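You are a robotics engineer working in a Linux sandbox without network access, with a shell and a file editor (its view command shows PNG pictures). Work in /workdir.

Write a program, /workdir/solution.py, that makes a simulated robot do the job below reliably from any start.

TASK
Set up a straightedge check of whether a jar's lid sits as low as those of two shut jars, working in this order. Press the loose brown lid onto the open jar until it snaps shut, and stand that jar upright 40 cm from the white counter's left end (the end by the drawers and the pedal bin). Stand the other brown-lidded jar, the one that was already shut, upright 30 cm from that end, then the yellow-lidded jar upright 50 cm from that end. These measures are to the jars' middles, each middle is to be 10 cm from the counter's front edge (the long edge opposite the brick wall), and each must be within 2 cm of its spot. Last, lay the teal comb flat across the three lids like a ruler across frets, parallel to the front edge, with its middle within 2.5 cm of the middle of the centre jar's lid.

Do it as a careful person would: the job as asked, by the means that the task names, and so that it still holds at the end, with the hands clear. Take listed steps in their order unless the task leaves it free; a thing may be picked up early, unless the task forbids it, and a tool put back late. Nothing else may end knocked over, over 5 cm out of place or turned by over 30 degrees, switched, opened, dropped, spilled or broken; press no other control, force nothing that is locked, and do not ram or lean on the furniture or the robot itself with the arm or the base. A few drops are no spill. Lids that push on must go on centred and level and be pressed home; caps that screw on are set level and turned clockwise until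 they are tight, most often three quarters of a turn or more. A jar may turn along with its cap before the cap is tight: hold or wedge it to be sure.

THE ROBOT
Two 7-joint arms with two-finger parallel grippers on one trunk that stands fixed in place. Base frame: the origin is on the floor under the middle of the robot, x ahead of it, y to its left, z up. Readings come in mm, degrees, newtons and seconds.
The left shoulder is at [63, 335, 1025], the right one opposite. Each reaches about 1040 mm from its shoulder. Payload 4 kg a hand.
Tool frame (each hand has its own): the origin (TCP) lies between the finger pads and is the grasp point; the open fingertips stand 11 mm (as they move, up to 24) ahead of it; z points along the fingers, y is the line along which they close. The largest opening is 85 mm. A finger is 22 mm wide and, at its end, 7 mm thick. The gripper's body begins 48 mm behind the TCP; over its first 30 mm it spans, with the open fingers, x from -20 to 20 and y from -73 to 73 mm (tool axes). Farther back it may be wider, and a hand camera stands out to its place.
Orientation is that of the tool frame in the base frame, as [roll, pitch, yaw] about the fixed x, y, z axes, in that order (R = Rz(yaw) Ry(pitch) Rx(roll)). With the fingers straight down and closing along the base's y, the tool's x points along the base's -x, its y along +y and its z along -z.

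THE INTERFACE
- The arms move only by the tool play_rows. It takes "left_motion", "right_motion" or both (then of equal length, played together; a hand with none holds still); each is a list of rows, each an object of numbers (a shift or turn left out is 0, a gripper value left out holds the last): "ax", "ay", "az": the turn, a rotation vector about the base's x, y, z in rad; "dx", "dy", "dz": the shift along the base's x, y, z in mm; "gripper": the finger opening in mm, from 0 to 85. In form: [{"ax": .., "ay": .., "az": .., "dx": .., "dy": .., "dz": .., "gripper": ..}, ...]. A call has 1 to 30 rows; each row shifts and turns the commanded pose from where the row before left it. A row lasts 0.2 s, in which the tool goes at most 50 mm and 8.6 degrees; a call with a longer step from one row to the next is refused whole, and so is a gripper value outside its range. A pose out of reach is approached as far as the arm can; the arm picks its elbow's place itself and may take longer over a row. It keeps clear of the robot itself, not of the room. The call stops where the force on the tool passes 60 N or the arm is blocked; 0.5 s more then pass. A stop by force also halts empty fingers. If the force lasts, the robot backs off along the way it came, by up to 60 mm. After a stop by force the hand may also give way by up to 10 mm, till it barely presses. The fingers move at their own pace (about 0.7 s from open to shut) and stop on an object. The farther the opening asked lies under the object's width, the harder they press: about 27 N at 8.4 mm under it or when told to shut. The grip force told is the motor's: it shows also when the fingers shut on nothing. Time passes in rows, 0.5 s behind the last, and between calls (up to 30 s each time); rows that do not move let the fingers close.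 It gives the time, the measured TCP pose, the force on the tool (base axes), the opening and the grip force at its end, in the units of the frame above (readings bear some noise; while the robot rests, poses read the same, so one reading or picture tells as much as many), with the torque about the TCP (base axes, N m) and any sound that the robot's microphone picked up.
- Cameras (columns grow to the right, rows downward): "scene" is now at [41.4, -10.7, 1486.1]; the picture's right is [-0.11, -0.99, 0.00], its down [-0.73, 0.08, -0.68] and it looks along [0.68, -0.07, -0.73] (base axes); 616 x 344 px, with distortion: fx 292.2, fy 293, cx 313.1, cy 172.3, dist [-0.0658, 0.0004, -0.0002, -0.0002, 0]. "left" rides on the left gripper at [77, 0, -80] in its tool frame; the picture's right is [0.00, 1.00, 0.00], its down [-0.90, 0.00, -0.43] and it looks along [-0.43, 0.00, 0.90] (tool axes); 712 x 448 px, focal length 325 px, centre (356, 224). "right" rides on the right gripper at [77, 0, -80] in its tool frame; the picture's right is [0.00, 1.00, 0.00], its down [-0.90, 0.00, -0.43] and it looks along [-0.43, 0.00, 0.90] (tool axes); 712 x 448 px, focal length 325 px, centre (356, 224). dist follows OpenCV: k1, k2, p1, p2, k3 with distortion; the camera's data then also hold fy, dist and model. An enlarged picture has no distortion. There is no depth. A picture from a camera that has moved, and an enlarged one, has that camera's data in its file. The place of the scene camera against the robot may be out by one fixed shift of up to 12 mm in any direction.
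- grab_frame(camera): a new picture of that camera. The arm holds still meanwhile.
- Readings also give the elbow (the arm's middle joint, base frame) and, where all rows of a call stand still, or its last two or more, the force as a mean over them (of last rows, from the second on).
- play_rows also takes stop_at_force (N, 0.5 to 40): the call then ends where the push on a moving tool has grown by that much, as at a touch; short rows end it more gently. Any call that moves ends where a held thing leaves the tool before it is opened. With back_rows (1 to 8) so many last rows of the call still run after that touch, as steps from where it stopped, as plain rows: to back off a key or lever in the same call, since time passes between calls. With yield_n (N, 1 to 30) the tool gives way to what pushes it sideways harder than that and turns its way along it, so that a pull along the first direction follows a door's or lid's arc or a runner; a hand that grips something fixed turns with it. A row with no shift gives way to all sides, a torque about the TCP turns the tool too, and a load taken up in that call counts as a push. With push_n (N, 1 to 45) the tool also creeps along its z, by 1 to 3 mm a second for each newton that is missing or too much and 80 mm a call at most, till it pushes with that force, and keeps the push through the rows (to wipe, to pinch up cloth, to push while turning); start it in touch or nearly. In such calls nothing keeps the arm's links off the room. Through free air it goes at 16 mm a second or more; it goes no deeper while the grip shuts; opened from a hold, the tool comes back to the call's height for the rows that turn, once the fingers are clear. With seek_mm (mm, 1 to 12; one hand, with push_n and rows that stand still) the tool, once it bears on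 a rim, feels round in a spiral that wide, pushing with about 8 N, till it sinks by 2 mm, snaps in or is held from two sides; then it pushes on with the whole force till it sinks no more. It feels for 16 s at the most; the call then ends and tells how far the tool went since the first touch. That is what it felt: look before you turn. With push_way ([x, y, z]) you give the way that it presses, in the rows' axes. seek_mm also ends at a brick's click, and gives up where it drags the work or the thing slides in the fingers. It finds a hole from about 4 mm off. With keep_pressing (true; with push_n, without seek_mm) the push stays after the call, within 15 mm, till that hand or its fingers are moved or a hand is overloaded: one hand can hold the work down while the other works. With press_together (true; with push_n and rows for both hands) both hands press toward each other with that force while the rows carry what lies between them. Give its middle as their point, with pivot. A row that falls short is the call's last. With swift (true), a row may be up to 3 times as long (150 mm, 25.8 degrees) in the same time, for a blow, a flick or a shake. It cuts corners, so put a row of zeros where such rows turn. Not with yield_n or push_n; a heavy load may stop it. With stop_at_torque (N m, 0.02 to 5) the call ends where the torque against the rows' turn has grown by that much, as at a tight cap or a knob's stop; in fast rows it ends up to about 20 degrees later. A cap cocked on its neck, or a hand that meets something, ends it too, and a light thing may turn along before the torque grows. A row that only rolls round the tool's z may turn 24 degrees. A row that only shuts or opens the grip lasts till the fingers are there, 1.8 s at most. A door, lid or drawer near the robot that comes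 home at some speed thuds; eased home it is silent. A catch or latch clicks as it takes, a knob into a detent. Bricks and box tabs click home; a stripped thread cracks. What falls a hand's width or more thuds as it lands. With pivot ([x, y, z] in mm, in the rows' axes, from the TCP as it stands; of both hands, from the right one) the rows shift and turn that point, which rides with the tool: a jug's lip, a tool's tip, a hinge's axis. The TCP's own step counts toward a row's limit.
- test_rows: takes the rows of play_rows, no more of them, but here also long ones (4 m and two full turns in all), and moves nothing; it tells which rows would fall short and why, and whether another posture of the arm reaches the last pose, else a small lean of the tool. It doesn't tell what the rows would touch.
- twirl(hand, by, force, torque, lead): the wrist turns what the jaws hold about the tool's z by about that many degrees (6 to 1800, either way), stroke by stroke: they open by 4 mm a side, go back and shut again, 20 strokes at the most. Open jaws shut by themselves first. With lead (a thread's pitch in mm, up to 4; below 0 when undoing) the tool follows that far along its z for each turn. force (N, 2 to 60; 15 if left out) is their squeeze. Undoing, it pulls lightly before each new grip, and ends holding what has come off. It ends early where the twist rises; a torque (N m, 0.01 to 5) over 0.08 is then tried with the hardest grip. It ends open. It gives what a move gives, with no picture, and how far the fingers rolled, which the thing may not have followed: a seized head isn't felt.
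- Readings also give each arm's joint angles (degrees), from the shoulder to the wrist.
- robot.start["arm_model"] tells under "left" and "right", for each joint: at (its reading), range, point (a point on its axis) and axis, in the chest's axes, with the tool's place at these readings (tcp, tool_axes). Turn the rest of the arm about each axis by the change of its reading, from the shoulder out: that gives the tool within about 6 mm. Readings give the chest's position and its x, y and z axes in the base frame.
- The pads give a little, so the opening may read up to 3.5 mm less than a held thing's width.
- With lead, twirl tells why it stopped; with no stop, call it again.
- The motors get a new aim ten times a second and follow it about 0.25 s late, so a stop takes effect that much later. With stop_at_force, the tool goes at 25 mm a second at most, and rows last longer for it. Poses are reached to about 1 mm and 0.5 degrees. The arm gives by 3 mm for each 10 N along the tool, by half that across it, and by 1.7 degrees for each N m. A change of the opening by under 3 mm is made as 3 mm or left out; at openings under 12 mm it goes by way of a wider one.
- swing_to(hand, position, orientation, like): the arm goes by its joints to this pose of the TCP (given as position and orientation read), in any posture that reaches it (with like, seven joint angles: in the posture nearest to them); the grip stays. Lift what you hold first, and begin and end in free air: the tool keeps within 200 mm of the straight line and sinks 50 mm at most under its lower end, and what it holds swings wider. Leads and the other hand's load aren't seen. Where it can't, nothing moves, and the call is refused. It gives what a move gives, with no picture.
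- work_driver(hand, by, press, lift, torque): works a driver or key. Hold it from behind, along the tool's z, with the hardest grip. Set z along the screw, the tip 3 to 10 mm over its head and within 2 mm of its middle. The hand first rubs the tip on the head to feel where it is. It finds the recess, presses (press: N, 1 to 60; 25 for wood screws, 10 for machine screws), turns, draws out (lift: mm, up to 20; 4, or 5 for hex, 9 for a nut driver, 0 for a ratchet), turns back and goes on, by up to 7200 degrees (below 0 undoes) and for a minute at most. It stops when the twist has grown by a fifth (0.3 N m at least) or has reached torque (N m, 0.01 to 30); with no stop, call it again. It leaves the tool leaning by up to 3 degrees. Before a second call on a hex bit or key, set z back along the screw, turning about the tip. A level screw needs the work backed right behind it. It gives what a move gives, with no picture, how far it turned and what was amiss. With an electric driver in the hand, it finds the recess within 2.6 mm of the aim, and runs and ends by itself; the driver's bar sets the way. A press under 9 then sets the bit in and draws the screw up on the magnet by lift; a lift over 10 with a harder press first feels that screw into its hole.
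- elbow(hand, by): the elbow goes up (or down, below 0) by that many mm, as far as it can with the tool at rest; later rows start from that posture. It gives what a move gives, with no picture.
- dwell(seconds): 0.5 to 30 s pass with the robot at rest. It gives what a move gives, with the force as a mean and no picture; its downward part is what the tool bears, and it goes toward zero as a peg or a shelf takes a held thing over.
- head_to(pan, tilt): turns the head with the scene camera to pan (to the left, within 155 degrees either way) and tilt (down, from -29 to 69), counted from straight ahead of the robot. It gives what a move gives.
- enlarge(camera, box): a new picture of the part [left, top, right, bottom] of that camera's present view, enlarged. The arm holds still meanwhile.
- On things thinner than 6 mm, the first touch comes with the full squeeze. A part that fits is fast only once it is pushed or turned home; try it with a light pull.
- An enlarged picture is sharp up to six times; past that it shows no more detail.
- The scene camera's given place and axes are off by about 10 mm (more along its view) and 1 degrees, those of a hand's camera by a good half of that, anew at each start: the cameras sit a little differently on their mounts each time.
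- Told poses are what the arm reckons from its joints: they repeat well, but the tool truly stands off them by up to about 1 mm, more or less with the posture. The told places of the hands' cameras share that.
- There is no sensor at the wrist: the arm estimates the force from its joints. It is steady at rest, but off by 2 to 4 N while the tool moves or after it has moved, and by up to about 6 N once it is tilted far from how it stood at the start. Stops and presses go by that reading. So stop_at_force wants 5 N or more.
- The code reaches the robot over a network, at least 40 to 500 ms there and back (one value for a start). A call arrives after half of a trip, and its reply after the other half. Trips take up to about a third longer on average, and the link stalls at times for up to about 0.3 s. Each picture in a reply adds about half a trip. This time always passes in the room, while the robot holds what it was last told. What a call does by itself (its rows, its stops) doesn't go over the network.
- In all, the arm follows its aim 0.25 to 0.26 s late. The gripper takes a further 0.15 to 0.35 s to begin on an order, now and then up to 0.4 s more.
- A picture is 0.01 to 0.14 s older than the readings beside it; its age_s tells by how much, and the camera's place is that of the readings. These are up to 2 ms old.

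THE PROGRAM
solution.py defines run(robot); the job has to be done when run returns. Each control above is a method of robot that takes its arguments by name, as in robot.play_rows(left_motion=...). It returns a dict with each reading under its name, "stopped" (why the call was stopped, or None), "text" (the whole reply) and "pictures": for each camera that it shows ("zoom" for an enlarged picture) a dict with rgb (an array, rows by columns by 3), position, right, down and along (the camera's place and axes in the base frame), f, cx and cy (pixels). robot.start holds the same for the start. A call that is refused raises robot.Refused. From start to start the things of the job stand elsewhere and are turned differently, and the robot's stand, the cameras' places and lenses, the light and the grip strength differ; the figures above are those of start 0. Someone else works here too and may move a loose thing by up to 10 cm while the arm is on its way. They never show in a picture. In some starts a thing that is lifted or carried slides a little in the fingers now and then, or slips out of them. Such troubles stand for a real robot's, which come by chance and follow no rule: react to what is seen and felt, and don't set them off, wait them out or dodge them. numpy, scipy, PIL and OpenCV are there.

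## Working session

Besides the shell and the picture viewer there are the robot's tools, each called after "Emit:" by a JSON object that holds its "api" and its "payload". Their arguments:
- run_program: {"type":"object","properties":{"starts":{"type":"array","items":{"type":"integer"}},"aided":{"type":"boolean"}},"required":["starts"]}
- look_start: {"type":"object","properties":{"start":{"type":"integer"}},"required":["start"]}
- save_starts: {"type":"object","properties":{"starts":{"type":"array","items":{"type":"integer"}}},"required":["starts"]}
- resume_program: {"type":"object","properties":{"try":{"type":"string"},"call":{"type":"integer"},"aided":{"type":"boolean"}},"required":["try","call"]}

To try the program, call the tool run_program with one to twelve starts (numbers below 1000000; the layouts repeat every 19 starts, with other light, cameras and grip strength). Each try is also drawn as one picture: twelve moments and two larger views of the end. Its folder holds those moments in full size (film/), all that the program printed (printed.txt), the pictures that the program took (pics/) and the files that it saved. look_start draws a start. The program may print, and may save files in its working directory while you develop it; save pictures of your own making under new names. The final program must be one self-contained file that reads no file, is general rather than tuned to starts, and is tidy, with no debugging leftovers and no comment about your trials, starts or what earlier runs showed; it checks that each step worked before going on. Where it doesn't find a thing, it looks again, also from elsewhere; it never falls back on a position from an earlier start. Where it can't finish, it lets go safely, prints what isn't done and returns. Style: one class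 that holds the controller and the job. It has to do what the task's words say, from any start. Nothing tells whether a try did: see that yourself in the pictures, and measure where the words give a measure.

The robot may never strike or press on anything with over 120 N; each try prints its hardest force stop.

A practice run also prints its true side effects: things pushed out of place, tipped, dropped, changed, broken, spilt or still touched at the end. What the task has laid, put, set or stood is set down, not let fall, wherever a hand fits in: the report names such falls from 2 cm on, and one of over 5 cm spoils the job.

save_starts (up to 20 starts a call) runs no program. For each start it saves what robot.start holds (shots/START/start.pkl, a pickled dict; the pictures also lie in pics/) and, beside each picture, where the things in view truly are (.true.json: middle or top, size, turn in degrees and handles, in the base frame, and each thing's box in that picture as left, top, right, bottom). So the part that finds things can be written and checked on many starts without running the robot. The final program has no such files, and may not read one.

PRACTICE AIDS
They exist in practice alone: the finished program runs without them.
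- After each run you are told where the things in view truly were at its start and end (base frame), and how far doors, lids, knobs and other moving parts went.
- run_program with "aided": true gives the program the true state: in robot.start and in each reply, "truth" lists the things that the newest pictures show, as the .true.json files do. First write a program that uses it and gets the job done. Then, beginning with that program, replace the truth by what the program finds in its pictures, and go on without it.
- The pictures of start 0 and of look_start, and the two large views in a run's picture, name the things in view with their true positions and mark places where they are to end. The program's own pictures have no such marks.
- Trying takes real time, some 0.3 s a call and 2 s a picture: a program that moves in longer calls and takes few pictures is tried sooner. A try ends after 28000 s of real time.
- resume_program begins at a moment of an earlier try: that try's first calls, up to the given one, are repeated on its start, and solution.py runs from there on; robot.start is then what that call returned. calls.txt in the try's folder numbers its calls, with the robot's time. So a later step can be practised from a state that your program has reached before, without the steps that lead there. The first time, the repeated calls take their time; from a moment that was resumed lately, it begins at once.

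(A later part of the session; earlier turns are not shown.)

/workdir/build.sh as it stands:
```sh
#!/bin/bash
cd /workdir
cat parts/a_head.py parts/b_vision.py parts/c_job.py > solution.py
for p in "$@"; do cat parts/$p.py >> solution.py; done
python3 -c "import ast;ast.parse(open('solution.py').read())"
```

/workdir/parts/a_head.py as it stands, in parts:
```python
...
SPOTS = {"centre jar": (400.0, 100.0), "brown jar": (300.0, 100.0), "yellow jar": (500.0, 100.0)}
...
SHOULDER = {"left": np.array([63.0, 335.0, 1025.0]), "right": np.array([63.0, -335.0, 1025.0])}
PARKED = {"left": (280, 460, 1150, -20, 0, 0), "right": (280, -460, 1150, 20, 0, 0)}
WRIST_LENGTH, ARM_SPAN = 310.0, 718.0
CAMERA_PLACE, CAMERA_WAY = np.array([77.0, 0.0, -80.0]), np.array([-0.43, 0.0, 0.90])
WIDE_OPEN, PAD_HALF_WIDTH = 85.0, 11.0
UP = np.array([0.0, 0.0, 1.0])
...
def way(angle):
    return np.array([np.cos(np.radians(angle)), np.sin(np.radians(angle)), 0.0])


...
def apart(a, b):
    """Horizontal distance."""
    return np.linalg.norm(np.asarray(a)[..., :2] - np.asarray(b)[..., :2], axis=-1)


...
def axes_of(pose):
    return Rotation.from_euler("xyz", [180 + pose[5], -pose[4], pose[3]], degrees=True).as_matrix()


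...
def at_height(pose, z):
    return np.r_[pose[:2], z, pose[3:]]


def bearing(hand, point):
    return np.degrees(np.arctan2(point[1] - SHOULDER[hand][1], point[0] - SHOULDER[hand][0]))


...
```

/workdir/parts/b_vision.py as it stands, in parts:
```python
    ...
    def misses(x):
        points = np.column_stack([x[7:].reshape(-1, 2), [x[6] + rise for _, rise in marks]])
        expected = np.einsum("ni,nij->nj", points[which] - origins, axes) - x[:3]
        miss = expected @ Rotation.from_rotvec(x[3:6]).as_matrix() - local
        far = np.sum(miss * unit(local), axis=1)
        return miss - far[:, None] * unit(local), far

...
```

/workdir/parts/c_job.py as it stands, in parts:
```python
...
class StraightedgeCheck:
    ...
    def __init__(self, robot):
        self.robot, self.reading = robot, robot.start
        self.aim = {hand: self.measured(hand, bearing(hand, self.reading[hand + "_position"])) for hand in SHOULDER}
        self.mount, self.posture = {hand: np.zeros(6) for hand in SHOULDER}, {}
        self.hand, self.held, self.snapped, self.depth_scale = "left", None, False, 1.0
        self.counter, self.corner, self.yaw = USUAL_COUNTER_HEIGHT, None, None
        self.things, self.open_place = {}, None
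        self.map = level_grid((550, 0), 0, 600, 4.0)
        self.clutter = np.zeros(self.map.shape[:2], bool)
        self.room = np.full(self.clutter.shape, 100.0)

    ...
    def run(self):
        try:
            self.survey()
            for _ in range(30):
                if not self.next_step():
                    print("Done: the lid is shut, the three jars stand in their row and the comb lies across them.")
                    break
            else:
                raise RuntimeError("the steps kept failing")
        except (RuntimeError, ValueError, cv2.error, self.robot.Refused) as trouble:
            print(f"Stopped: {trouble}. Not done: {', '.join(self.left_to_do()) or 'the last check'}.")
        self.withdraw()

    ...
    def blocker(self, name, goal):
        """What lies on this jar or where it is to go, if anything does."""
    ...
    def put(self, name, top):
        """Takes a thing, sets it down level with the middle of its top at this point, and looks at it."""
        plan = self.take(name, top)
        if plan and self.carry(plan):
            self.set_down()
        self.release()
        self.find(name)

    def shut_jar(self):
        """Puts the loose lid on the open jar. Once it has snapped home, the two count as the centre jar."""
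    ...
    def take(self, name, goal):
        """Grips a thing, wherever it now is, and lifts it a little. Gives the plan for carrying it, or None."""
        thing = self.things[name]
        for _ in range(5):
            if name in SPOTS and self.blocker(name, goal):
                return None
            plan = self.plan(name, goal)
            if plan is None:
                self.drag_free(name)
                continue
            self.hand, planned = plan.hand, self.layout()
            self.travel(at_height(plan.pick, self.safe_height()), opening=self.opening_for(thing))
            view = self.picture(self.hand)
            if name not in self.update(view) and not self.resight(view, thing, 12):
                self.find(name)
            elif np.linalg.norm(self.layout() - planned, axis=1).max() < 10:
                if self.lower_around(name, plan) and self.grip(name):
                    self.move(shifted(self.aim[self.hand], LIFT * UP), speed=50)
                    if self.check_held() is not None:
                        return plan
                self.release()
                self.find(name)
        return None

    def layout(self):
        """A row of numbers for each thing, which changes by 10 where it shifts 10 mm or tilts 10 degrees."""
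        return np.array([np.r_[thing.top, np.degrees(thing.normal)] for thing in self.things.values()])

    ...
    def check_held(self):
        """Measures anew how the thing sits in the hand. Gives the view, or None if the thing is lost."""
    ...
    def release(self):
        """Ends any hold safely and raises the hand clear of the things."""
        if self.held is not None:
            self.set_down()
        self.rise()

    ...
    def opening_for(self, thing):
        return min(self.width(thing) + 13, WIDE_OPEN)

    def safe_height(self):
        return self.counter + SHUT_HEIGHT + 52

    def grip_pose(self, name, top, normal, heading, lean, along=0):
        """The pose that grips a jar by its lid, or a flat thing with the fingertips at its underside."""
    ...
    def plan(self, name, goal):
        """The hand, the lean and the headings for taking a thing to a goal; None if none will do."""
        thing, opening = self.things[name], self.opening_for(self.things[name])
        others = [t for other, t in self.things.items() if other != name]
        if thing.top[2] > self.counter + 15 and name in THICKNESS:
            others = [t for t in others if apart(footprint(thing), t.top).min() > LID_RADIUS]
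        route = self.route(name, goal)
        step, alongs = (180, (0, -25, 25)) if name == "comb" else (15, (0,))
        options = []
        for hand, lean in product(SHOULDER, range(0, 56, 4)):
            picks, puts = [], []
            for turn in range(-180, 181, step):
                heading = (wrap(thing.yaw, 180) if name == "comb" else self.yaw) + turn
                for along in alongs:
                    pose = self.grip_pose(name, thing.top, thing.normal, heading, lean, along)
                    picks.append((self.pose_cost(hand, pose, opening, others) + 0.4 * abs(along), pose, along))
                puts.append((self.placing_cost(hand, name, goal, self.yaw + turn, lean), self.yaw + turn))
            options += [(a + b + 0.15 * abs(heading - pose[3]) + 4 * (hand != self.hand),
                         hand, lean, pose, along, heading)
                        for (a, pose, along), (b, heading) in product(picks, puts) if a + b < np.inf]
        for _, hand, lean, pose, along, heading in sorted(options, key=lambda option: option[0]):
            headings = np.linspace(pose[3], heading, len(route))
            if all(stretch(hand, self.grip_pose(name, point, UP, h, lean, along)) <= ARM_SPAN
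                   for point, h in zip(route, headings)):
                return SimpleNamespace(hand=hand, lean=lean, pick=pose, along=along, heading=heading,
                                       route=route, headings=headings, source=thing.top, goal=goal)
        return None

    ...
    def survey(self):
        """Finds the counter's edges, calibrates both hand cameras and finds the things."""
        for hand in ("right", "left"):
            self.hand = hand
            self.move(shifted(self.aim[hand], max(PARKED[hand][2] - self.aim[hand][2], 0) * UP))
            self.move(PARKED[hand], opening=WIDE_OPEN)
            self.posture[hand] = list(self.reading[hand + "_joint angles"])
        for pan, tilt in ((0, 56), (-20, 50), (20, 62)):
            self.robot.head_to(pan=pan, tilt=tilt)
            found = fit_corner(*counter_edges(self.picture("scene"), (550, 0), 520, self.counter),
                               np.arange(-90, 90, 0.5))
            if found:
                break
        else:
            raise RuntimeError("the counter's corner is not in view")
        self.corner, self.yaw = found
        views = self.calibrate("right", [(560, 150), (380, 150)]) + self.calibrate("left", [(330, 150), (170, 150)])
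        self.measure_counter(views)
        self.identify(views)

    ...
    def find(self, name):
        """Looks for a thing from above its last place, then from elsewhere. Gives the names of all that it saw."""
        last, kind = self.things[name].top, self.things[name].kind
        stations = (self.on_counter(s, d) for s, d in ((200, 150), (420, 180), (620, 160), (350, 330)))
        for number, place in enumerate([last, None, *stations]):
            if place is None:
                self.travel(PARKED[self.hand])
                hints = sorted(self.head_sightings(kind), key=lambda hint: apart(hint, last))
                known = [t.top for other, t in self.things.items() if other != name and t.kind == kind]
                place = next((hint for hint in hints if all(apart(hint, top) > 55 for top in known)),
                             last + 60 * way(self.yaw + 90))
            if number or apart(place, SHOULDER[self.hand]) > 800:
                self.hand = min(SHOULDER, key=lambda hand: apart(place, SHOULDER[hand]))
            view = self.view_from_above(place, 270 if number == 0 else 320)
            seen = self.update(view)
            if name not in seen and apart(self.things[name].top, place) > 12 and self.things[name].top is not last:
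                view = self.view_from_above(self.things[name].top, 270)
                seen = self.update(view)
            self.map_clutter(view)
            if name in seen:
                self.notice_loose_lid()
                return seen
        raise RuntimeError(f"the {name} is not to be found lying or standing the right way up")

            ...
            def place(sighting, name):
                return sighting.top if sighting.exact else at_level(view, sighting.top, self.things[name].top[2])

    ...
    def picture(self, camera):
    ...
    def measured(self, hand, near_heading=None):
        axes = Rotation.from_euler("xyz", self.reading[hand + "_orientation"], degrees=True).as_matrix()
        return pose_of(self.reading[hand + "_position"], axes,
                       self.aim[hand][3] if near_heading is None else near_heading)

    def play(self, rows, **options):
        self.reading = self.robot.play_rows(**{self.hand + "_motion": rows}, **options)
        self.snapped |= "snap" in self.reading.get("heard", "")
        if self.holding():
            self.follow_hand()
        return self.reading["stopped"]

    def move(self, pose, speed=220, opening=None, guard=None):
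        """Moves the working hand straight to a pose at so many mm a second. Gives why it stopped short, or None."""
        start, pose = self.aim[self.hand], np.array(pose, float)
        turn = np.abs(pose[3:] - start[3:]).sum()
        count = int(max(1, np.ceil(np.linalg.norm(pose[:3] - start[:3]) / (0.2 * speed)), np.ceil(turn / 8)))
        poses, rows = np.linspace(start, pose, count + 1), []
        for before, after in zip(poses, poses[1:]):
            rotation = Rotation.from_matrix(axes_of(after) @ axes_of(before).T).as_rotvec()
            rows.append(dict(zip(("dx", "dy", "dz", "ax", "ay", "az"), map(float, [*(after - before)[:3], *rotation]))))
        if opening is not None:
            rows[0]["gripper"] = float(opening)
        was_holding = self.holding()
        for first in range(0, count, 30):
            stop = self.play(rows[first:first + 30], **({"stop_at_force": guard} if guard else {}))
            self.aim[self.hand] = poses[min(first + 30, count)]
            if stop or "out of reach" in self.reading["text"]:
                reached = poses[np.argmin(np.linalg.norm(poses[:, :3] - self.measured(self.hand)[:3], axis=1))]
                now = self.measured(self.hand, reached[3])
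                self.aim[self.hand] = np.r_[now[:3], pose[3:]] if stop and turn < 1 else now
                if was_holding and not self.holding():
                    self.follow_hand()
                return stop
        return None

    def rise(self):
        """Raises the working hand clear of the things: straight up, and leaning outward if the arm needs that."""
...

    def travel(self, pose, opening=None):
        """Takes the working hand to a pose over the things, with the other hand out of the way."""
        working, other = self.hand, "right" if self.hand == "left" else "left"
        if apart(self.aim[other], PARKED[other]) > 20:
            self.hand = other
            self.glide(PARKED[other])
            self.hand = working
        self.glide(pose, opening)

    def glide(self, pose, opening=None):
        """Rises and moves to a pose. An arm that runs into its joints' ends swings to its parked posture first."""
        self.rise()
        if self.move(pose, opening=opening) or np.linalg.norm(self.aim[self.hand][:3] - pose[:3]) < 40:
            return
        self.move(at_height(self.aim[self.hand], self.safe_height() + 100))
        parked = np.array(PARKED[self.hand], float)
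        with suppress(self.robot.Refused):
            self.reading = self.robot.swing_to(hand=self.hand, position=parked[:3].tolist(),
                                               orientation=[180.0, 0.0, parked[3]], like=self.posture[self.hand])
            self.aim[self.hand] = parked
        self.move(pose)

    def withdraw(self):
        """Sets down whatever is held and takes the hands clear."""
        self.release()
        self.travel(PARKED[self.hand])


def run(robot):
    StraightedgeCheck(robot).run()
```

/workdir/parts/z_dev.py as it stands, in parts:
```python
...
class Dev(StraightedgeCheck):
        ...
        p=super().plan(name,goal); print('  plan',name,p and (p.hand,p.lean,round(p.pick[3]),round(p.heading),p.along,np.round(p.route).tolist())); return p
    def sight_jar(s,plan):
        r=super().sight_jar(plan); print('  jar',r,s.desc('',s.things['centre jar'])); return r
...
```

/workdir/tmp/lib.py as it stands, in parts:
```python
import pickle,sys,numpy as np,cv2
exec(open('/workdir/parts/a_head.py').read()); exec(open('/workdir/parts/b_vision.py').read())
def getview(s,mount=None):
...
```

View /workdir/runs/022_start131/film.png

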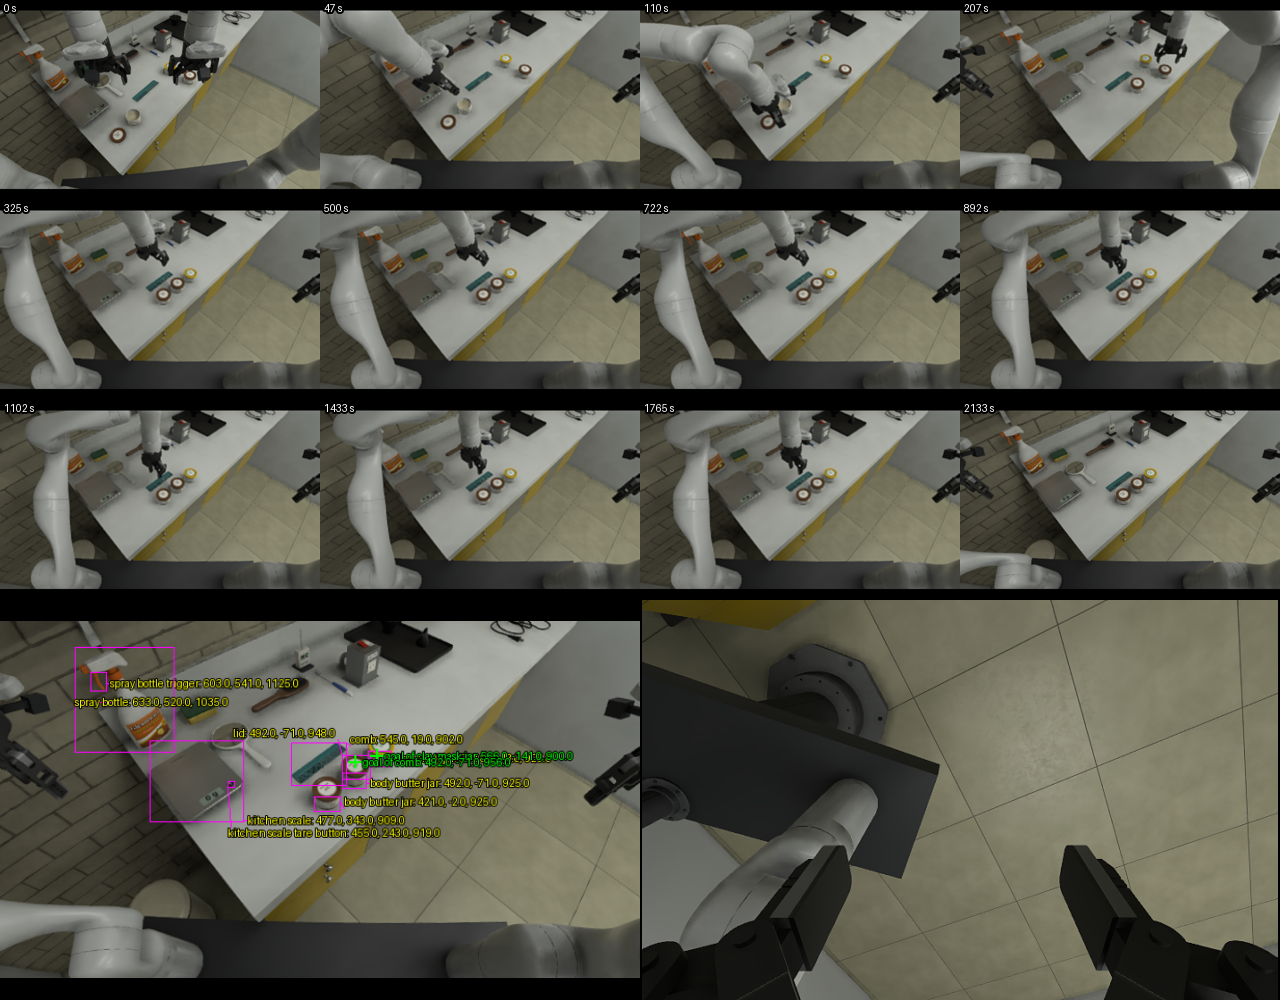

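```bash
cd /workdir && cat > solution.py <<'E'
import numpy as np
def run(robot):
    s=robot.start
    print(s['text'][:1500])
    m=s.get('arm_model')
    if m: print([(j['at'],j['range']) for j in m['left']['joints']] if 'joints' in m['left'] else m['left'])
    rows=[dict(dx=-10.7,dy=-19)]*5
    print(robot.test_rows(left_motion=rows)['text'])
    r=robot.play_rows(left_motion=rows)
    print(r['text'])
E
```

```text
(no output)
```

Emit:
{"api": "resume_program", "payload": {"try": "022_start131", "call": 152}}

```text
start 131: the program ran to its end; ended at 283 s after 2 calls; force stops 0; side effects: comb is still touched; picture: runs/024_start131/film.png
truly, at the start (base frame, mm): body butter jar middle [368.0, 85.0, 925.0], turned -45.0 degrees; counter front strip top [523.0, -57.0, 900.0], turned -45.0 degrees; body butter jar middle [594.0, -226.0, 925.0], turned -45.0 degrees; clay mask jar middle [679.0, -127.0, 925.0], turned -45.0 degrees; comb middle [547.0, 24.0, 902.0], turned -45.0 degrees; lid middle [297.0, 156.0, 905.0], turned -45.0 degrees; kitchen scale tare button middle [455.0, 243.0, 919.0], slid to -0.0 (shut 0.0, open 2.0); lid middle [594.0, -226.0, 948.0], turned -45.0 degrees; kitchen scale middle [477.0, 343.0, 909.0], turned -45.0 degrees; lid middle [679.0, -127.0, 948.0], turned -45.0 degrees; hand mirror middle [601.0, 241.0, 906.0], turned 48.0 degrees
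truly, at the end (base frame, mm): body butter jar middle [492.0, -71.0, 925.0], turned -45.0 degrees; counter front strip top [523.0, -57.0, 900.0], turned -45.0 degrees; body butter jar middle [421.0, -2.0, 925.0], turned -45.0 degrees; clay mask jar middle [562.0, -143.0, 925.0], turned -45.0 degrees; comb middle [545.0, 20.0, 968.0], turned -45.0 degrees; lid middle [492.0, -71.0, 948.0], turned -45.0 degrees; lid middle [421.0, -2.0, 948.0], turned -45.0 degrees; lid middle [562.0, -143.0, 948.0], turned -45.0 degrees; kitchen scale tare button middle [455.0, 243.0, 919.0], slid to -0.0 (shut 0.0, open 2.0); hand mirror middle [601.0, 241.0, 906.0], turned 48.0 degrees; kitchen scale middle [477.0, 343.0, 909.0], turned -45.0 degrees; hairbrush middle [835.0, 156.0, 920.0], turned -45.0 degrees; toothbrush middle [909.0, -18.0, 908.0], turned 43.0 degrees; outlet switch middle [955.0, -112.0, 1017.0], turned to -12.0 degrees (shut -12.0, open 12.0); sponge middle [746.0, 407.0, 916.0]
truly, parts that move: kitchen scale tare button slides from 0 (shut) to 2 (open) mm: -0 at the start, -0 to -0 on the way, -0 at the end; spray bottle trigger turns from 0 (shut) to 20 (open) degrees: -0 at the start, -0 to -0 on the way, -0 at the end; outlet switch turns from -12 (shut) to 12 (open) degrees: -12 at the start, -12 to -12 on the way, -12 at the end
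[-0.5, 0.8, -1.6]
left_ft_torque: [0.0, -0.11, 0.06]
left_grip_width: 39.9
left_grasp_force: 37.3
left_joint angles: [174.9, -56.7, 94.0, 73.7, 60.1, 88.2, -24.0]
left_elbow: [408.0, 349.0, 1261.0]
right_position: [280.7, -460.2, 1149.7]
right_orientation: [180.0, 0.0, 20.1]
right_ft_force: [-0.9, -1.2, -0.7]
right_ft_torque: [0.11, 0.03, 0.04]
right_grip_width: 85.2
right_grasp_force: 0.1
right_joint angles: [-2.4, -9.3, 22.8, 95.2, 3.6, 93.4, 45.2]
right_elbow: [-6.1, -333.0, 1440.1]
left joints allow a turn about the tool's z of: [200.0, -150.0]
chest position: [0.1, 0.0, 1024.8]
chest axes: [[1.0, 0.0, 0.0], [0.0, 1.0, 0.0], [0.0, 0.0, 1.0]]
head pan, tilt: [0.1, 55.9]
{'at': [34.76, 7.06, -0.49, 75.45, 0.08, 97.49, 144.83], 'range': [[-175.0, 175.0], [-126.0, 126.0], [-175.0, 175.0], [2.0, 145.0], [-175.0, 175.0], [-117.0, 117.0], [-175.0, 175.0]], 'point': [[60.0, 330.0, -128.4], [63.1, 334.4, 0.0], [87.9, 324.9, 208.8], [105.5, 305.0, 417.6], [270.6, 180.5, 444.8], [356.3, 119.8, 458.6], [356.2, 119.7, 291.1]], 'axis': [[0.0, 0.0, -1.0], [0.5701, 0.8216, 0.0], [0.101, -0.0701, 0.9924], [0.577, 0.8168, -0.001], [0.8099, -0.572, 0.1304], [0.5768, 0.8169, 0.0003], [0.0002, 0.0003, -1.0]], 'slides': [False, False, False, False, False, False, False], 'tcp': [356.3, 119.8, 149.1], 'tool_axes': [[-1.0, 0.001, -0.0002], [0.001, 1.0, 0.0003], [0.0002, 0.0003, -1.0]]}
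left hand would fall short: row 1, 2, 3, 4, 5 (row 1: joint 1 at its end (1 is at the shoulder); short by 17.0 mm and 0.0 degrees; another posture of the arm reaches the last pose)
t: 282.5
left_position: [544.2, 20.5, 990.4]
left_orientation: [179.9, -8.1, -44.5]
left_ft_force: [0.2, 0.6, -0.8]
left_ft_torque: [-0.06, -0.06, 0.02]
left_grip_width: 39.9
left_grasp_force: 37.8
left_joint angles: [175.5, -56.6, 94.3, 73.6, 60.1, 88.1, -24.9]
left_elbow: [407.9, 344.9, 1261.9]
left hand out of reach, approached as far as the arm can: row 1 (row 1: joint 1 at its end (1 is at the shoulder); short by 17.0 mm and 0.0 degrees)
right_position: [280.8, -460.1, 1149.8]
right_orientation: [180.0, 0.0, 20.1]
right_ft_force: [-0.9, -1.1, -0.6]
right_ft_torque: [0.09, 0.04, 0.03]
right_grip_width: 85.2
right_grasp_force: 0.1
right_joint angles: [-2.3, -9.3, 22.8, 95.2, 3.6, 93.4, 45.2]
right_elbow: [-6.1, -333.0, 1440.1]
left joints allow a turn about the tool's z of: [200.0, -150.0]
chest position: [0.1, 0.0, 1024.8]
chest axes: [[1.0, 0.0, 0.0], [0.0, 1.0, 0.0], [0.0, 0.0, 1.0]]
head pan, tilt: [0.1, 55.9]
```

```bash
cd /workdir && ./build.sh && ls runs/*/log.pkl | wc -l && cat > tmp/joints.py <<'E'
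import pickle,glob,numpy as np,sys
lim=np.array([175,126,175,145,175,117,175])
for f in sorted(glob.glob(sys.argv[1] if len(sys.argv)>1 else 'runs/0[12]*/log.pkl')):
    try: d=pickle.load(open(f,'rb'))
    except Exception as e: continue
    out=[]
    for h in ('left','right'):
        J=np.array([s['reading'][h+'_joint angles'] for s in d['saved'] if s['camera']==h])
        if len(J): out.append(h[0]+' '+' '.join('%4d..%-4d'%(J[:,k].min(),J[:,k].max()) for k in (0,1,2,4,5,6)))
    print(f.split('/')[1][:13].ljust(13),' | '.join(out))
E
python3 tmp/joints.py | tail -70
```

```text
57
010_start13   l   16..70     -7..40    -10..57    -30..54     28..80    -81..95   | r   17..63     18..48    -25..32    -32..10     22..92    -69..76  
010_start5    l   -5..151   -42..43    -34..87    -11..62     21..84    -90..85   | r  -18..57     15..44    -27..30    -37..10     21..89    -68..75  
011_start13   l   16..70     -7..44    -10..57    -32..54     28..83    -81..95   | r   -5..31     24..48    -10..33    -35..2      28..97    -69..80  
011_start5    l   -6..151   -42..43    -34..87    -11..62     20..84    -89..85   | r  -19..56     15..44    -28..30    -38..10     22..89    -68..75  
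012_start0    l   19..76     -8..55    -13..57    -42..51     25..95    -82..93   | r   -9..45     14..56    -71..6      -2..45     20..94    -90..56  
012_start1    l   -5..57     -9..53    -35..33    -26..45     22..93    -89..87   | r  -42..29     15..56    -60..-6      7..39     19..97    -84..64  
012_start13   l   16..70     -7..50    -11..56    -29..54     28..79    -82..94   | r   -5..43     21..55    -10..33    -34..3      28..98    -69..79  
012_start2    l  -22..46    -11..50    -47..15    -13..37     20..85    -93..83   | r   -4..49     16..56    -68..-11    11..41     18..93    -87..57  
012_start3    l   23..86     -8..51    -10..67    -30..54     28..82    -81..96   | r  -38..30     17..55    -52..-7      6..35     21..100   -82..68  
012_start4    l    6..68     -7..55    -18..54    -40..52     24..94    -82..92   | r  -28..39     21..57    -48..8       0..31     22..99    -80..69  
012_start6    l   14..74     -9..55    -14..57    -41..50     24..93    -82..93   | r  -12..53     14..56    -16..34    -40..5      24..95    -68..78  
012_start7    l   24..88     -8..52     -8..64    -36..52     26..88    -80..96   | r   18..75     16..57     29..63    -60..-22    36..103   -60..91  
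013_start10   l    7..64     -9..56    -26..47    -47..48     24..86    -85..88   | r  -35..30     16..56    -48..-2      1..32     22..100   -80..69  
013_start11   l   27..96    -15..17    -11..50    -17..50     25..69    -81..93   | r   19..71     10..60     -7..66    -58..-2     -1..117   -55..92  
013_start14   l    8..60     -8..30    -23..28    -18..47     23..72    -85..89   | r   -1..52      1..48    -63..11     -9..37     17..90    -84..59  
013_start16   l    8..152   -46..47    -21..83    -20..63     22..88    -87..87   | r  -13..57      6..52    -21..31    -41..9      23..90    -68..77  
013_start8    l    8..63     -9..52    -25..47    -42..49     25..84    -85..89   | r   15..66     17..56     32..66    -63..-19    38..105   -62..90  
013_start9    l    9..69     -8..54    -22..59    -48..50     25..85    -83..91   | r  -15..42     14..51    -17..33    -35..6      24..97    -69..78  
014_start11   l   25..89    -13..56    -13..59    -54..50     25..94    -82..93   | r   19..95     10..57     25..72    -58..-15    32..97    -55..91  
014_start12   l  -11..53    -11..52    -38..25    -18..43     21..91    -90..84   | r  -16..52     13..59    -21..32    -38..8      23..97    -68..77  
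014_start14   l    8..67    -10..54    -23..41    -31..48     24..93    -85..89   | r   -1..52     13..54    -64..21    -13..36     17..92    -84..59  
014_start15   l   21..175   -53..31    -11..96    -25..67     26..90    -81..105  | r  -25..40     16..50    -31..17    -21..23     21..97    -74..75  
014_start17   l  -92..65    -32..46    -99..29    -32..46     15..82    -85..87   | r   -9..54      4..48    -76..-2      1..38     16..89    -89..54  
014_start18   l  -14..160   -31..51    -51..100   -39..56     17..93    -97..81   | r  -32..56      7..59    -39..30    -38..14     22..107   -74..124 
015_start11   l   26..93    -12..51    -12..64    -34..49     25..89    -82..92   | r   18..93     10..57     26..71    -58..-14    33..98    -55..91  
015_start14   l    8..67    -11..51    -23..40    -32..49     23..86    -85..90   | r   -1..52     13..55    -64..21    -13..36     17..93    -84..59  
015_start15   l   21..84     -7..51    -11..53    -27..53     26..82    -80..106  | r  -24..76      9..61    -30..17    -22..65     22..109   -74..75  
015_start17   l  -91..64    -32..46    -98..36    -32..47     14..81    -85..87   | r -123..55    -34..48   -175..-16  -176..38    -34..89    -89..76  
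015_start3    l   23..83     -8..52    -10..63    -29..53     -7..82    -80..95   | r  -38..29     17..54    -53..-6      5..36     20..99    -81..68  
015_start5    l   -5..175   -42..48    -34..116   -13..61     20..90    -89..85   | r  -18..56     13..52    -27..29    -37..10     22..89    -68..75  
018_start19   l  -10..56     -8..50    -42..30    -24..46     22..90    -89..85   | r  -13..53     13..55    -19..33    -38..7      23..94    -68..77  
018_start24   l   14..64     -9..49    -14..30    -20..48     23..92    -83..90   | r  -45..44     17..54    -68..-20    15..42     21..99    -87..60  
018_start27   l   27..85     -8..49     -5..65    -32..54     28..78    -82..96   | r  -11..43     15..55    -13..35    -37..2      26..98    -69..79  
018_start28   l   21..83     -9..48    -11..62    -30..52     27..78    -80..94   | r  -43..22     22..57    -63..-23    17..46     25..103   -86..65  
018_start29   l    6..64     -8..54    -28..48    -42..49     25..85    -84..87   | r  -13..42     14..54    -16..32    -34..6      25..99    -70..78  
018_start30   l   -6..60    -14..51    -39..30    -24..40     20..90    -92..83   | r  -53..35     11..54    -68..-18    11..39     18..94    -86..58  
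018_start31   l   -7..56     -8..50    -37..32    -26..46     22..84    -89..85   | r  -36..34     14..53    -51..6      -1..29     19..96    -79..68  
018_start33   l  -10..48    -10..49    -39..21    -16..40     20..83    -91..84   | r   -4..49     13..55    -68..10     -5..43     19..93    -87..57  
018_start34   l    4..64     -7..55    -29..51    -44..51     24..87    -84..89   | r  -41..26     18..55    -57..-13    10..41     21..99    -84..65  
018_start35   l   14..153   -46..47    -17..82    -20..64     22..89    -88..88   | r  -42..46     15..52    -64..-14    10..38     19..95    -85..61  
018_start36   l   19..67    -12..39    -19..24    -16..48     21..77    -85..88   | r  -56..42      9..50    -71..-17     4..34     15..89    -87..57  
018_start37   l   12..60    -12..44    -26..19    -14..45     21..86    -87..87   | r  -54..52      7..49    -67..-7    -11..28     17..88    -83..62  
021_start116  l   18..83     -9..51    -11..56    -34..50     25..85    -81..94   | r  -37..37     14..55    -52..5      -1..30     18..95    -80..67  
023_start131  l   20..162   -48..44    -17..81    -20..65     21..90    -88..89   | r  -21..54      6..49    -25..26    -47..11     23..88    -69..75  
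```

```bash
cd /workdir && cat > tmp/joints2.py <<'E'
import pickle,glob,numpy as np,sys
for f in sorted(glob.glob('runs/0[12]*/log.pkl')):
    d=pickle.load(open(f,'rb')); S=d['saved']
    for a,b in zip(S,S[1:]):
        h=b['camera']
        if h=='scene' or a['camera']==h: continue
        ja,jb=a['reading'][h+'_joint angles'],b['reading'][h+'_joint angles']
        print('FLIP' if jb[1]<-15 else 'ok  ',h[0],np.round(ja[:3]),'->',np.round(jb[:3]),np.round(b['reading'][h+'_position']),f.split('/')[1])
E
python3 tmp/joints2.py > tmp/j2.txt; grep FLIP tmp/j2.txt; echo; grep '^ok   l' tmp/j2.txt | sort -t'[' -k2 | awk 'NR%3==0' | head -40; for s in 015_start17 014_start18 023_start131; do python3 - <<E
import pickle,numpy as np
d=pickle.load(open('runs/$s/log.pkl','rb'))
print('$s')
p=None
for s in d['saved']:
    h=s['camera']
    if h=='scene': continue
    j=s['reading'][h+'_joint angles']
    if j[1]<-10 or (p and p[1][1]<-10): print(h[0],np.round(j).astype(int).tolist(),np.round(s['reading'][h+'_position']).astype(int).tolist(),s['who'][-1])
    p=(h,j)
E
done | cut -c1-110 | head -70
```

```text
FLIP l [ 63. -29.  53.] -> [175. -53.  96.] [ 707.   97. 1114.] 014_start15
FLIP r [  4. -10.  28.] -> [-52. -31. -84.] [ 336.   46. 1003.] 015_start17

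ok   l [  0. -10.  25.] -> [32. 17. -9.] [ 486.  -15. 1106.] 013_start11
ok   l [ -1. -10.  24.] -> [32. 27. -5.] [ 568.  -30. 1106.] 018_start27
ok   l [ -3. -10.  22.] -> [ 30.  25. -11.] [ 548.  -28. 1107.] 015_start3
ok   l [ 13. -11.  34.] -> [30. 49. 13.] [ 658.   29. 1006.] 012_start2
ok   l [ 22. -13.  40.] -> [32. 31. 28.] [ 668.  133. 1116.] 013_start14
ok   l [ 28. -14.  43.] -> [37. 43. 22.] [ 602.   32. 1004.] 014_start12
ok   l [ 30. -15.  45.] -> [43. -8.  3.] [ 346.   90. 1115.] 013_start14
ok   l [ 34. -16.  46.] -> [36. 50. 30.] [ 636.   27. 1005.] 018_start19
ok   l [ 36. -16.  48.] -> [36. 52. 31.] [ 640.   14. 1006.] 012_start1
ok   l [ 44. -20.  51.] -> [38. 52. 37.] [ 639.    9. 1005.] 014_start14
ok   l [ 52. -23.  53.] -> [36. 53. 48.] [ 664.   77. 1004.] 012_start4
ok   l [ 54. -24.  53.] -> [40. 54. 47.] [ 675.   -7. 1002.] 018_start34
ok   l [ 59. -27.  53.] -> [44. 51. 53.] [ 660.   14. 1006.] 013_start9
ok   l [ 62. -28.  54.] -> [30. 48. 15.] [ 655.   28. 1005.] 021_start116
ok   l [ 64. -30.  53.] -> [54. 48. 56.] [ 564.   18. 1002.] 014_start18
ok   l [ 67. -31.  53.] -> [36. 50. 17.] [ 619.  -11. 1003.] 015_start11
ok   l [ 70. -34.  52.] -> [34. 50. 21.] [ 671.   -7. 1005.] 012_start3
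ok   l [ 75. -37.  51.] -> [38. 46. 29.] [ 601.   49. 1003.] 018_start35
ok   l [-13.  -9.  15.] -> [ 16.  12. -21.] [ 478.   54. 1105.] 013_start16
ok   l [-16.  -9.  13.] -> [ 18.  16. -23.] [ 490.   20. 1105.] 013_start14
ok   l [-23.  -8.   6.] -> [ 21.  25. -26.] [ 534.  -26. 1106.] 013_start10
ok   l [-26.  -8.   4.] -> [ 19.  29. -27.] [ 568.  -17. 1103.] 018_start34
ok   l [-27.  -8.   4.] -> [  7.  15. -34.] [ 492.   45. 1104.] 011_start5
ok   l [-32.  -8.  -1.] -> [  6.  18. -39.] [ 492.   28. 1105.] 018_start33
ok   l [-36.  -8.  -4.] -> [  3.  16. -49.] [ 447.    7. 1106.] 014_start18
ok   l [-4. -9. 22.] -> [ 26.  17. -14.] [ 498.    5. 1105.] 012_start0
ok   l [-51.  -8. -16.] -> [ -2.  20. -58.] [ 453.    5. 1106.] 014_start17
ok   l [-7. -9. 19.] -> [ 22.  13. -14.] [ 494.   49. 1106.] 018_start24
ok   l [-9. -9. 18.] -> [ 24.  25. -11.] [ 576.   19. 1106.] 010_start13
015_start17
l [-25, -16, -44, 108, -20, 63, 24] [340, 120, 1106] view_from_above
l [-92, -33, -99, 97, -33, 79, -43] [364, 82, 1005] calibrate
l [-27, -17, -56, 137, -11, 14, -8] [377, 148, 1004] calibrate
l [4, 0, -41, 116, -4, 55, 21] [275, 84, 1004] calibrate
r [-52, -31, -84, 131, -93, 30, -48] [336, 46, 1003] take
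r [-61, -35, -96, 136, -118, 31, -23] [337, 48, 956] check_held
r [-121, -6, -175, 115, -175, -29, 65] [321, 55, 1016] view_from_above
014_start18
l [-14, -15, -37, 109, -16, 62, 21] [332, 118, 1105] view_from_above
l [-2, 22, -51, 97, 18, 70, -98] [381, 100, 1005] calibrate
l [-4, -12, -39, 137, 29, 18, -50] [380, 170, 1006] calibrate
l [41, -1, -1, 116, -4, 55, 21] [290, 96, 1005] calibrate
l [57, -10, 11, 139, 56, 28, -80] [379, 171, 1005] calibrate
l [119, -9, 70, 118, 7, 55, 9] [290, 97, 1005] calibrate
l [160, -32, 101, 100, 32, 76, 50] [385, 108, 1005] calibrate
r [54, 35, -18, 67, 10, 79, 19] [297, 156, 1004] take
023_start131
l [20, -11, -11, 109, -5, 60, 7] [342, 124, 1106] view_from_above
l [23, 15, -18, 98, 5, 68, -85] [374, 96, 1005] calibrate
l [93, -13, 40, 138, 65, 36, -89] [385, 160, 1006] calibrate
l [143, -28, 72, 118, 32, 64, -20] [285, 93, 1006] calibrate
l [162, -48, 81, 99, 47, 90, 32] [381, 103, 1006] calibrate
r [55, 34, -18, 68, 10, 79, 19] [295, 154, 1007] take
```

```bash
cd /workdir && cp -r parts tmp/parts_v2 && python3 - <<'E'
import re
p='parts/a_head.py'; s=open(p).read()
s=s.replace('''def bearing(hand, point):''','''def rows_along(poses):
    """The rows that lead from each pose to the next."""
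    rows = []
    for before, after in zip(poses, poses[1:]):
        rotation = Rotation.from_matrix(axes_of(after) @ axes_of(before).T).as_rotvec()
        rows.append(dict(zip(("dx", "dy", "dz", "ax", "ay", "az"), map(float, [*(after - before)[:3], *rotation]))))
    return rows


def bearing(hand, point):''')
s=s.replace('''WRIST_LENGTH, ARM_SPAN = 310.0, 718.0
''','''WRIST_LENGTH, ARM_SPAN, WOUND_UP = 310.0, 718.0, 120.0
''')
open(p,'w').write(s)

p='parts/c_job.py'; s=open(p).read()
def rep(a,b):
    global s
    assert s.count(a)==1,(a,s.count(a))
    s=s.replace(a,b)
rep('''        self.mount, self.posture = {hand: np.zeros(6) for hand in SHOULDER}, {}
''','''        self.mount, self.posture = {hand: np.zeros(6) for hand in SHOULDER}, {}
        self.misses = dict.fromkeys(SHOULDER, 0)
''')
rep("for _ in range(30):","for _ in range(20):")
rep('''        for _ in range(5):
            if name in SPOTS and self.blocker(name, goal):''','''        for attempt in range(5):
            if name in SPOTS and self.blocker(name, goal):''')
rep('''            self.travel(at_height(plan.pick, self.safe_height()), opening=self.opening_for(thing))
            view = self.picture(self.hand)
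''','''            self.travel(at_height(plan.pick, self.safe_height()), opening=self.opening_for(thing))
            if attempt < 3 and not self.can_follow(name, plan):
                self.misses[self.hand] += 1
                self.park()
                continue
            view = self.picture(self.hand)
''')
rep('''                    if self.check_held() is not None:
                        return plan
                self.release()
''','''                    if self.check_held() is not None:
                        self.misses = dict.fromkeys(SHOULDER, 0)
                        return plan
                self.misses[self.hand] += 1
                self.release()
''')
rep('''    def layout(self):''','''    def can_follow(self, name, plan):
        """Whether the arm, from its present posture, gets through a plan without a joint coming to its end."""
        stations = zip([*plan.route, plan.goal], [*plan.headings, plan.heading])
        poses = [self.aim[self.hand], plan.pick,
                 *(self.grip_pose(name, point, UP, heading, plan.lean, plan.along) for point, heading in stations)]
        rows = [row for leg in zip(poses, poses[1:]) for row in rows_along(np.linspace(*leg, 4))]
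        return "at its end" not in self.robot.test_rows(**{self.hand + "_motion": rows})["text"]

    def layout(self):''')
rep('''            options += [(a + b + 0.15 * abs(heading - pose[3]) + 4 * (hand != self.hand),
''','''            options += [(a + b + 0.15 * abs(heading - pose[3]) + 4 * (hand != self.hand) + 8 * self.misses[hand],
''')
rep('''            self.posture[hand] = list(self.reading[hand + "_joint angles"])''','''            self.posture[hand] = self.joints()''')
rep('''                self.travel(PARKED[self.hand])
                hints''','''                self.park()
                hints''')
rep('''        poses, rows = np.linspace(start, pose, count + 1), []
        for before, after in zip(poses, poses[1:]):
            rotation = Rotation.from_matrix(axes_of(after) @ axes_of(before).T).as_rotvec()
            rows.append(dict(zip(("dx", "dy", "dz", "ax", "ay", "az"), map(float, [*(after - before)[:3], *rotation]))))
''','''        poses = np.linspace(start, pose, count + 1)
        rows = rows_along(poses)
''')
rep('''    def play(self, rows, **options):''','''    def joints(self):
        return np.array(self.reading[self.hand + "_joint angles"], float)

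    def play(self, rows, **options):''')
i=s.index('    def travel(self, pose'); j=s.index('def run(robot):')
s=s[:i]+'''    def travel(self, pose, opening=None):
        """Takes the working hand to a pose over the things, with the other hand out of the way.

        An arm that winds up on the way, or gets stuck at a joint's end, sets out again from its parking place.
        """
        working, other = self.hand, "right" if self.hand == "left" else "left"
        if apart(self.aim[other], PARKED[other]) > 20:
            self.hand = other
            self.park()
            self.hand = working
        self.rise()
        if self.move(pose, opening=opening):
            return
        if np.linalg.norm(self.aim[self.hand][:3] - pose[:3]) > 40 or abs(self.joints()[:5:2]).max() > WOUND_UP:
            self.park()
            self.move(pose)

    def park(self):
        """Takes the working hand to its parking place, and the arm back to the posture that it first had there."""
        parked = np.array(PARKED[self.hand], float)
        self.rise()
        self.move(parked)
        if abs(self.joints() - self.posture[self.hand]).max() < 40:
            return
        if self.aim[self.hand][2] < parked[2] - 5:
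            self.move(at_height(self.aim[self.hand], parked[2]))
        with suppress(self.robot.Refused):
            self.reading = self.robot.swing_to(hand=self.hand, position=parked[:3].tolist(), like=self.posture[
                self.hand].tolist(), orientation=[180.0, 0.0, parked[3]])
            self.aim[self.hand] = self.measured(self.hand, parked[3])

    def withdraw(self):
        """Sets down whatever is held and takes the hands clear."""
        self.release()
        for self.hand in SHOULDER:
            self.park()


'''+s[j:]
s=s.replace('''            self.reading = self.robot.swing_to(hand=self.hand, position=parked[:3].tolist(), like=self.posture[
                self.hand].tolist(), orientation=[180.0, 0.0, parked[3]])
''','''            self.reading = self.robot.swing_to(hand=self.hand, position=parked[:3].tolist(),
                                               orientation=[180.0, 0.0, parked[3]],
                                               like=self.posture[self.hand].tolist())
''')
s=s.replace('''        self.release()
        for self.hand in SHOULDER:
            self.park()
''','''        self.release()
        self.park()
''')
open(p,'w').write(s)
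E
grep -n "glide\|PARKED\|posture" parts/c_job.py parts/z_dev.py; sed -n 165,190p parts/c_job.py; ls runs | tail -32 | tr '\n' ' '; cat runs/01[67]_*/calls.txt | wc -l; head -c 1200 runs/017_*/printed.txt
```

```text
parts/c_job.py:10:        self.mount, self.posture = {hand: np.zeros(6) for hand in SHOULDER}, {}
parts/c_job.py:222:        """Whether the arm, from its present posture, gets through a plan without a joint coming to its end."""
parts/c_job.py:511:            self.move(shifted(self.aim[hand], max(PARKED[hand][2] - self.aim[hand][2], 0) * UP))
parts/c_job.py:512:            self.move(PARKED[hand], opening=WIDE_OPEN)
parts/c_job.py:513:            self.posture[hand] = self.joints()
parts/c_job.py:793:        if apart(self.aim[other], PARKED[other]) > 20:
parts/c_job.py:805:        """Takes the working hand to its parking place, and the arm back to the posture that it first had there."""
parts/c_job.py:806:        parked = np.array(PARKED[self.hand], float)
parts/c_job.py:809:        if abs(self.joints() - self.posture[self.hand]).max() < 40:
parts/c_job.py:816:                                               like=self.posture[self.hand].tolist())
    def press(self):
        """Presses down from touch, harder and harder, till the lid has snapped home or the force is ample."""
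        touch = self.aim[self.hand]
        rest = self.reading[self.hand + "_ft_force"][2]
        for depth in range(6, 31, 3):
            stop = self.move(shifted(touch, -depth * UP), speed=15)
            force = self.reading[self.hand + "_ft_force"][2] - rest
            if stop or force > (14 if self.snapped else 30):
                break
        self.move(at_height(touch, self.measured(self.hand)[2]), speed=40)

    def press_with_fingertips(self, lid):
        self.hand, pose = self.poke_pose(lid, lid.top)
        self.travel(at_height(pose, self.safe_height()), opening=0)
        if self.move(shifted(pose, -5 * UP), speed=20, guard=7):
            self.press()
        self.rise()

    def lay_lid_back(self, plan):
        place = plan.source if plan.source[2] < self.counter + 2 * LID_HEIGHT else self.free_place("lid")
        if self.raise_held(plan.route[0][2]):
            self.move(self.placing_pose(at_height(place, plan.route[0][2]), plan.pick[3]), speed=120)
        self.set_down()

    # ------------------------------------------------------------ taking, carrying and setting down

019_start108 019_start109 019_start110 019_start111 019_start112 020_start113 020_start114 020_start115 020_start116 020_start117 020_start118 020_start119 020_start120 020_start121 020_start122 020_start123 020_start124 021_start116 022_start125 022_start126 022_start127 022_start128 022_start129 022_start130 022_start131 022_start132 022_start133 022_start134 022_start135 022_start136 023_start131 024_start131 152
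[-84.2, -11.1, -149.9, 119.3, -133.1, -27.4, -16.0] {'left': array([ 2.8060e+02,  4.6110e+02,  1.1504e+03, -2.0100e+01, -0.0000e+00,
       -1.0000e-01]), 'right': array([ 323.9,   57.8, 1002.7,  -84.8,  -16.7,   36.8])}
   t=262.0 r [324.6, 58.1, 1005.3, -84.9, -16.7, 36.9] Fz=-0.3 w=85.3 g=0.2    
   t=264.4 r [324.1, 52.6, 1019.0, -54.2, -7.4, 29.2] Fz=-0.8 w=85.3 g=0.0    ['right hand out of reach, approached as far as the arm can: row 7 (row 7: joint 3, 5 at its end (1 is at the shoulder); short by 4.0 mm and 6.0 degrees)']
   t=265.5 r [322.6, 52.3, 1063.2, -54.2, -7.2, 29.3] Fz=0.2 w=85.3 g=0.1    ['right hand out of reach, approached as far as the arm can: row 2 (row 2: joint 3, 5 at its end (1 is at the shoulder); short by 43.0 mm and 0.0 degrees)']
   t=277.9 r [325.7, 29.9, 1065.5, 54.3, 21.7, -0.1] Fz=-0.1 w=85.3 g=0.1    
   PIC 0 right ['run', 'run', 'view_from_above']
[-64.2, -19.6, -94.2, 101.0, -31.6, 59.5, 32.5] {'left': array([ 2.8060e+02,  4.6110e+02,  1.1504e+03, -2.0100e+01, -0.0000e+00,
       -1.0000e-01]), 'right': array([ 325.51146689,   29.86250814, 1065.7780861 ,   54.26571981,
         22.        ,    0.        ])}
   t=281.4 r [280.0, -460.6, 1150.2, 1
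```

```bash
cd /workdir && python3 - <<'E'
p='parts/c_job.py'; s=open(p).read()
a='''        self.release()
        self.park()


def run'''
assert a in s
s=s.replace(a,'''        self.release()
        self.travel(PARKED[self.hand])


def run''')
open(p,'w').write(s)
p='parts/z_dev.py'; s=open(p).read()
s=s.replace('''    def sight_jar(s,plan):''','''    def park(s):
        j=s.joints(); t=s.reading['t']; super().park(); print('PARK',s.hand,np.round(j).astype(int).tolist(),'->',np.round(s.joints()).astype(int).tolist(),'%.0fs'%(s.reading['t']-t),traceback.extract_stack()[-2].name,traceback.extract_stack()[-2].lineno,s.reading['stopped'] or '')
    def can_follow(s,name,plan):
        r=super().can_follow(name,plan); print('FOLLOW',name,s.hand,r,np.round(s.joints()).astype(int).tolist()); return r
    def sight_jar(s,plan):''')
open(p,'w').write(s)
E
./build.sh z_dev && python3 -m pyflakes solution.py 2>/dev/null | head; cat tmp/chk.py; cat tmp/sum.sh
```

```text
import sys,re,glob
for d in sys.argv[1:]:
    t=open(d+'/printed.txt').read()
    steps=[l[:34] for l in t.split('\n') if re.match(r'(Shutting|Standing|Setting|Laying|Done|Stopped|Traceback|HOOK )',l)]
    steps=[re.sub(r'Shutting the open jar.','L',re.sub(r'Standing the (\w).*',r'\1',re.sub(r'Laying the comb.','K',re.sub(r'Done.*','Done',s)))) for s in steps]
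    big=[m for m in re.findall(r'change \[([^]]*)\]',t) if max(abs(float(x)) for x in m.split())>2.5]
    print(d,' '.join(steps),'| sights',len(re.findall(r'  jar (True|False)',t)),'snap',t.count('snap'),'thud',t.count('thud'),'LOST',t.count('LOST'),'resightF',t.count('resight False'),'plans',t.count('  plan '),'pics',t.count('PIC'),'reach',t.count('out of reach'),'None',len(re.findall('plan .* None',t)),'slides',big)
for d in "$@"; do echo "$d: $(tr '\n' ' ' < $d/printed.txt | sed 's/Shutting the open jar./L/g; s/Standing the \(.\)[a-z]* jar./\1/g; s/Laying the comb./K/g; s/The hold was lost./(lost)/g; s/Done:.*/Done/' | cut -c1-250)"; done; date
```

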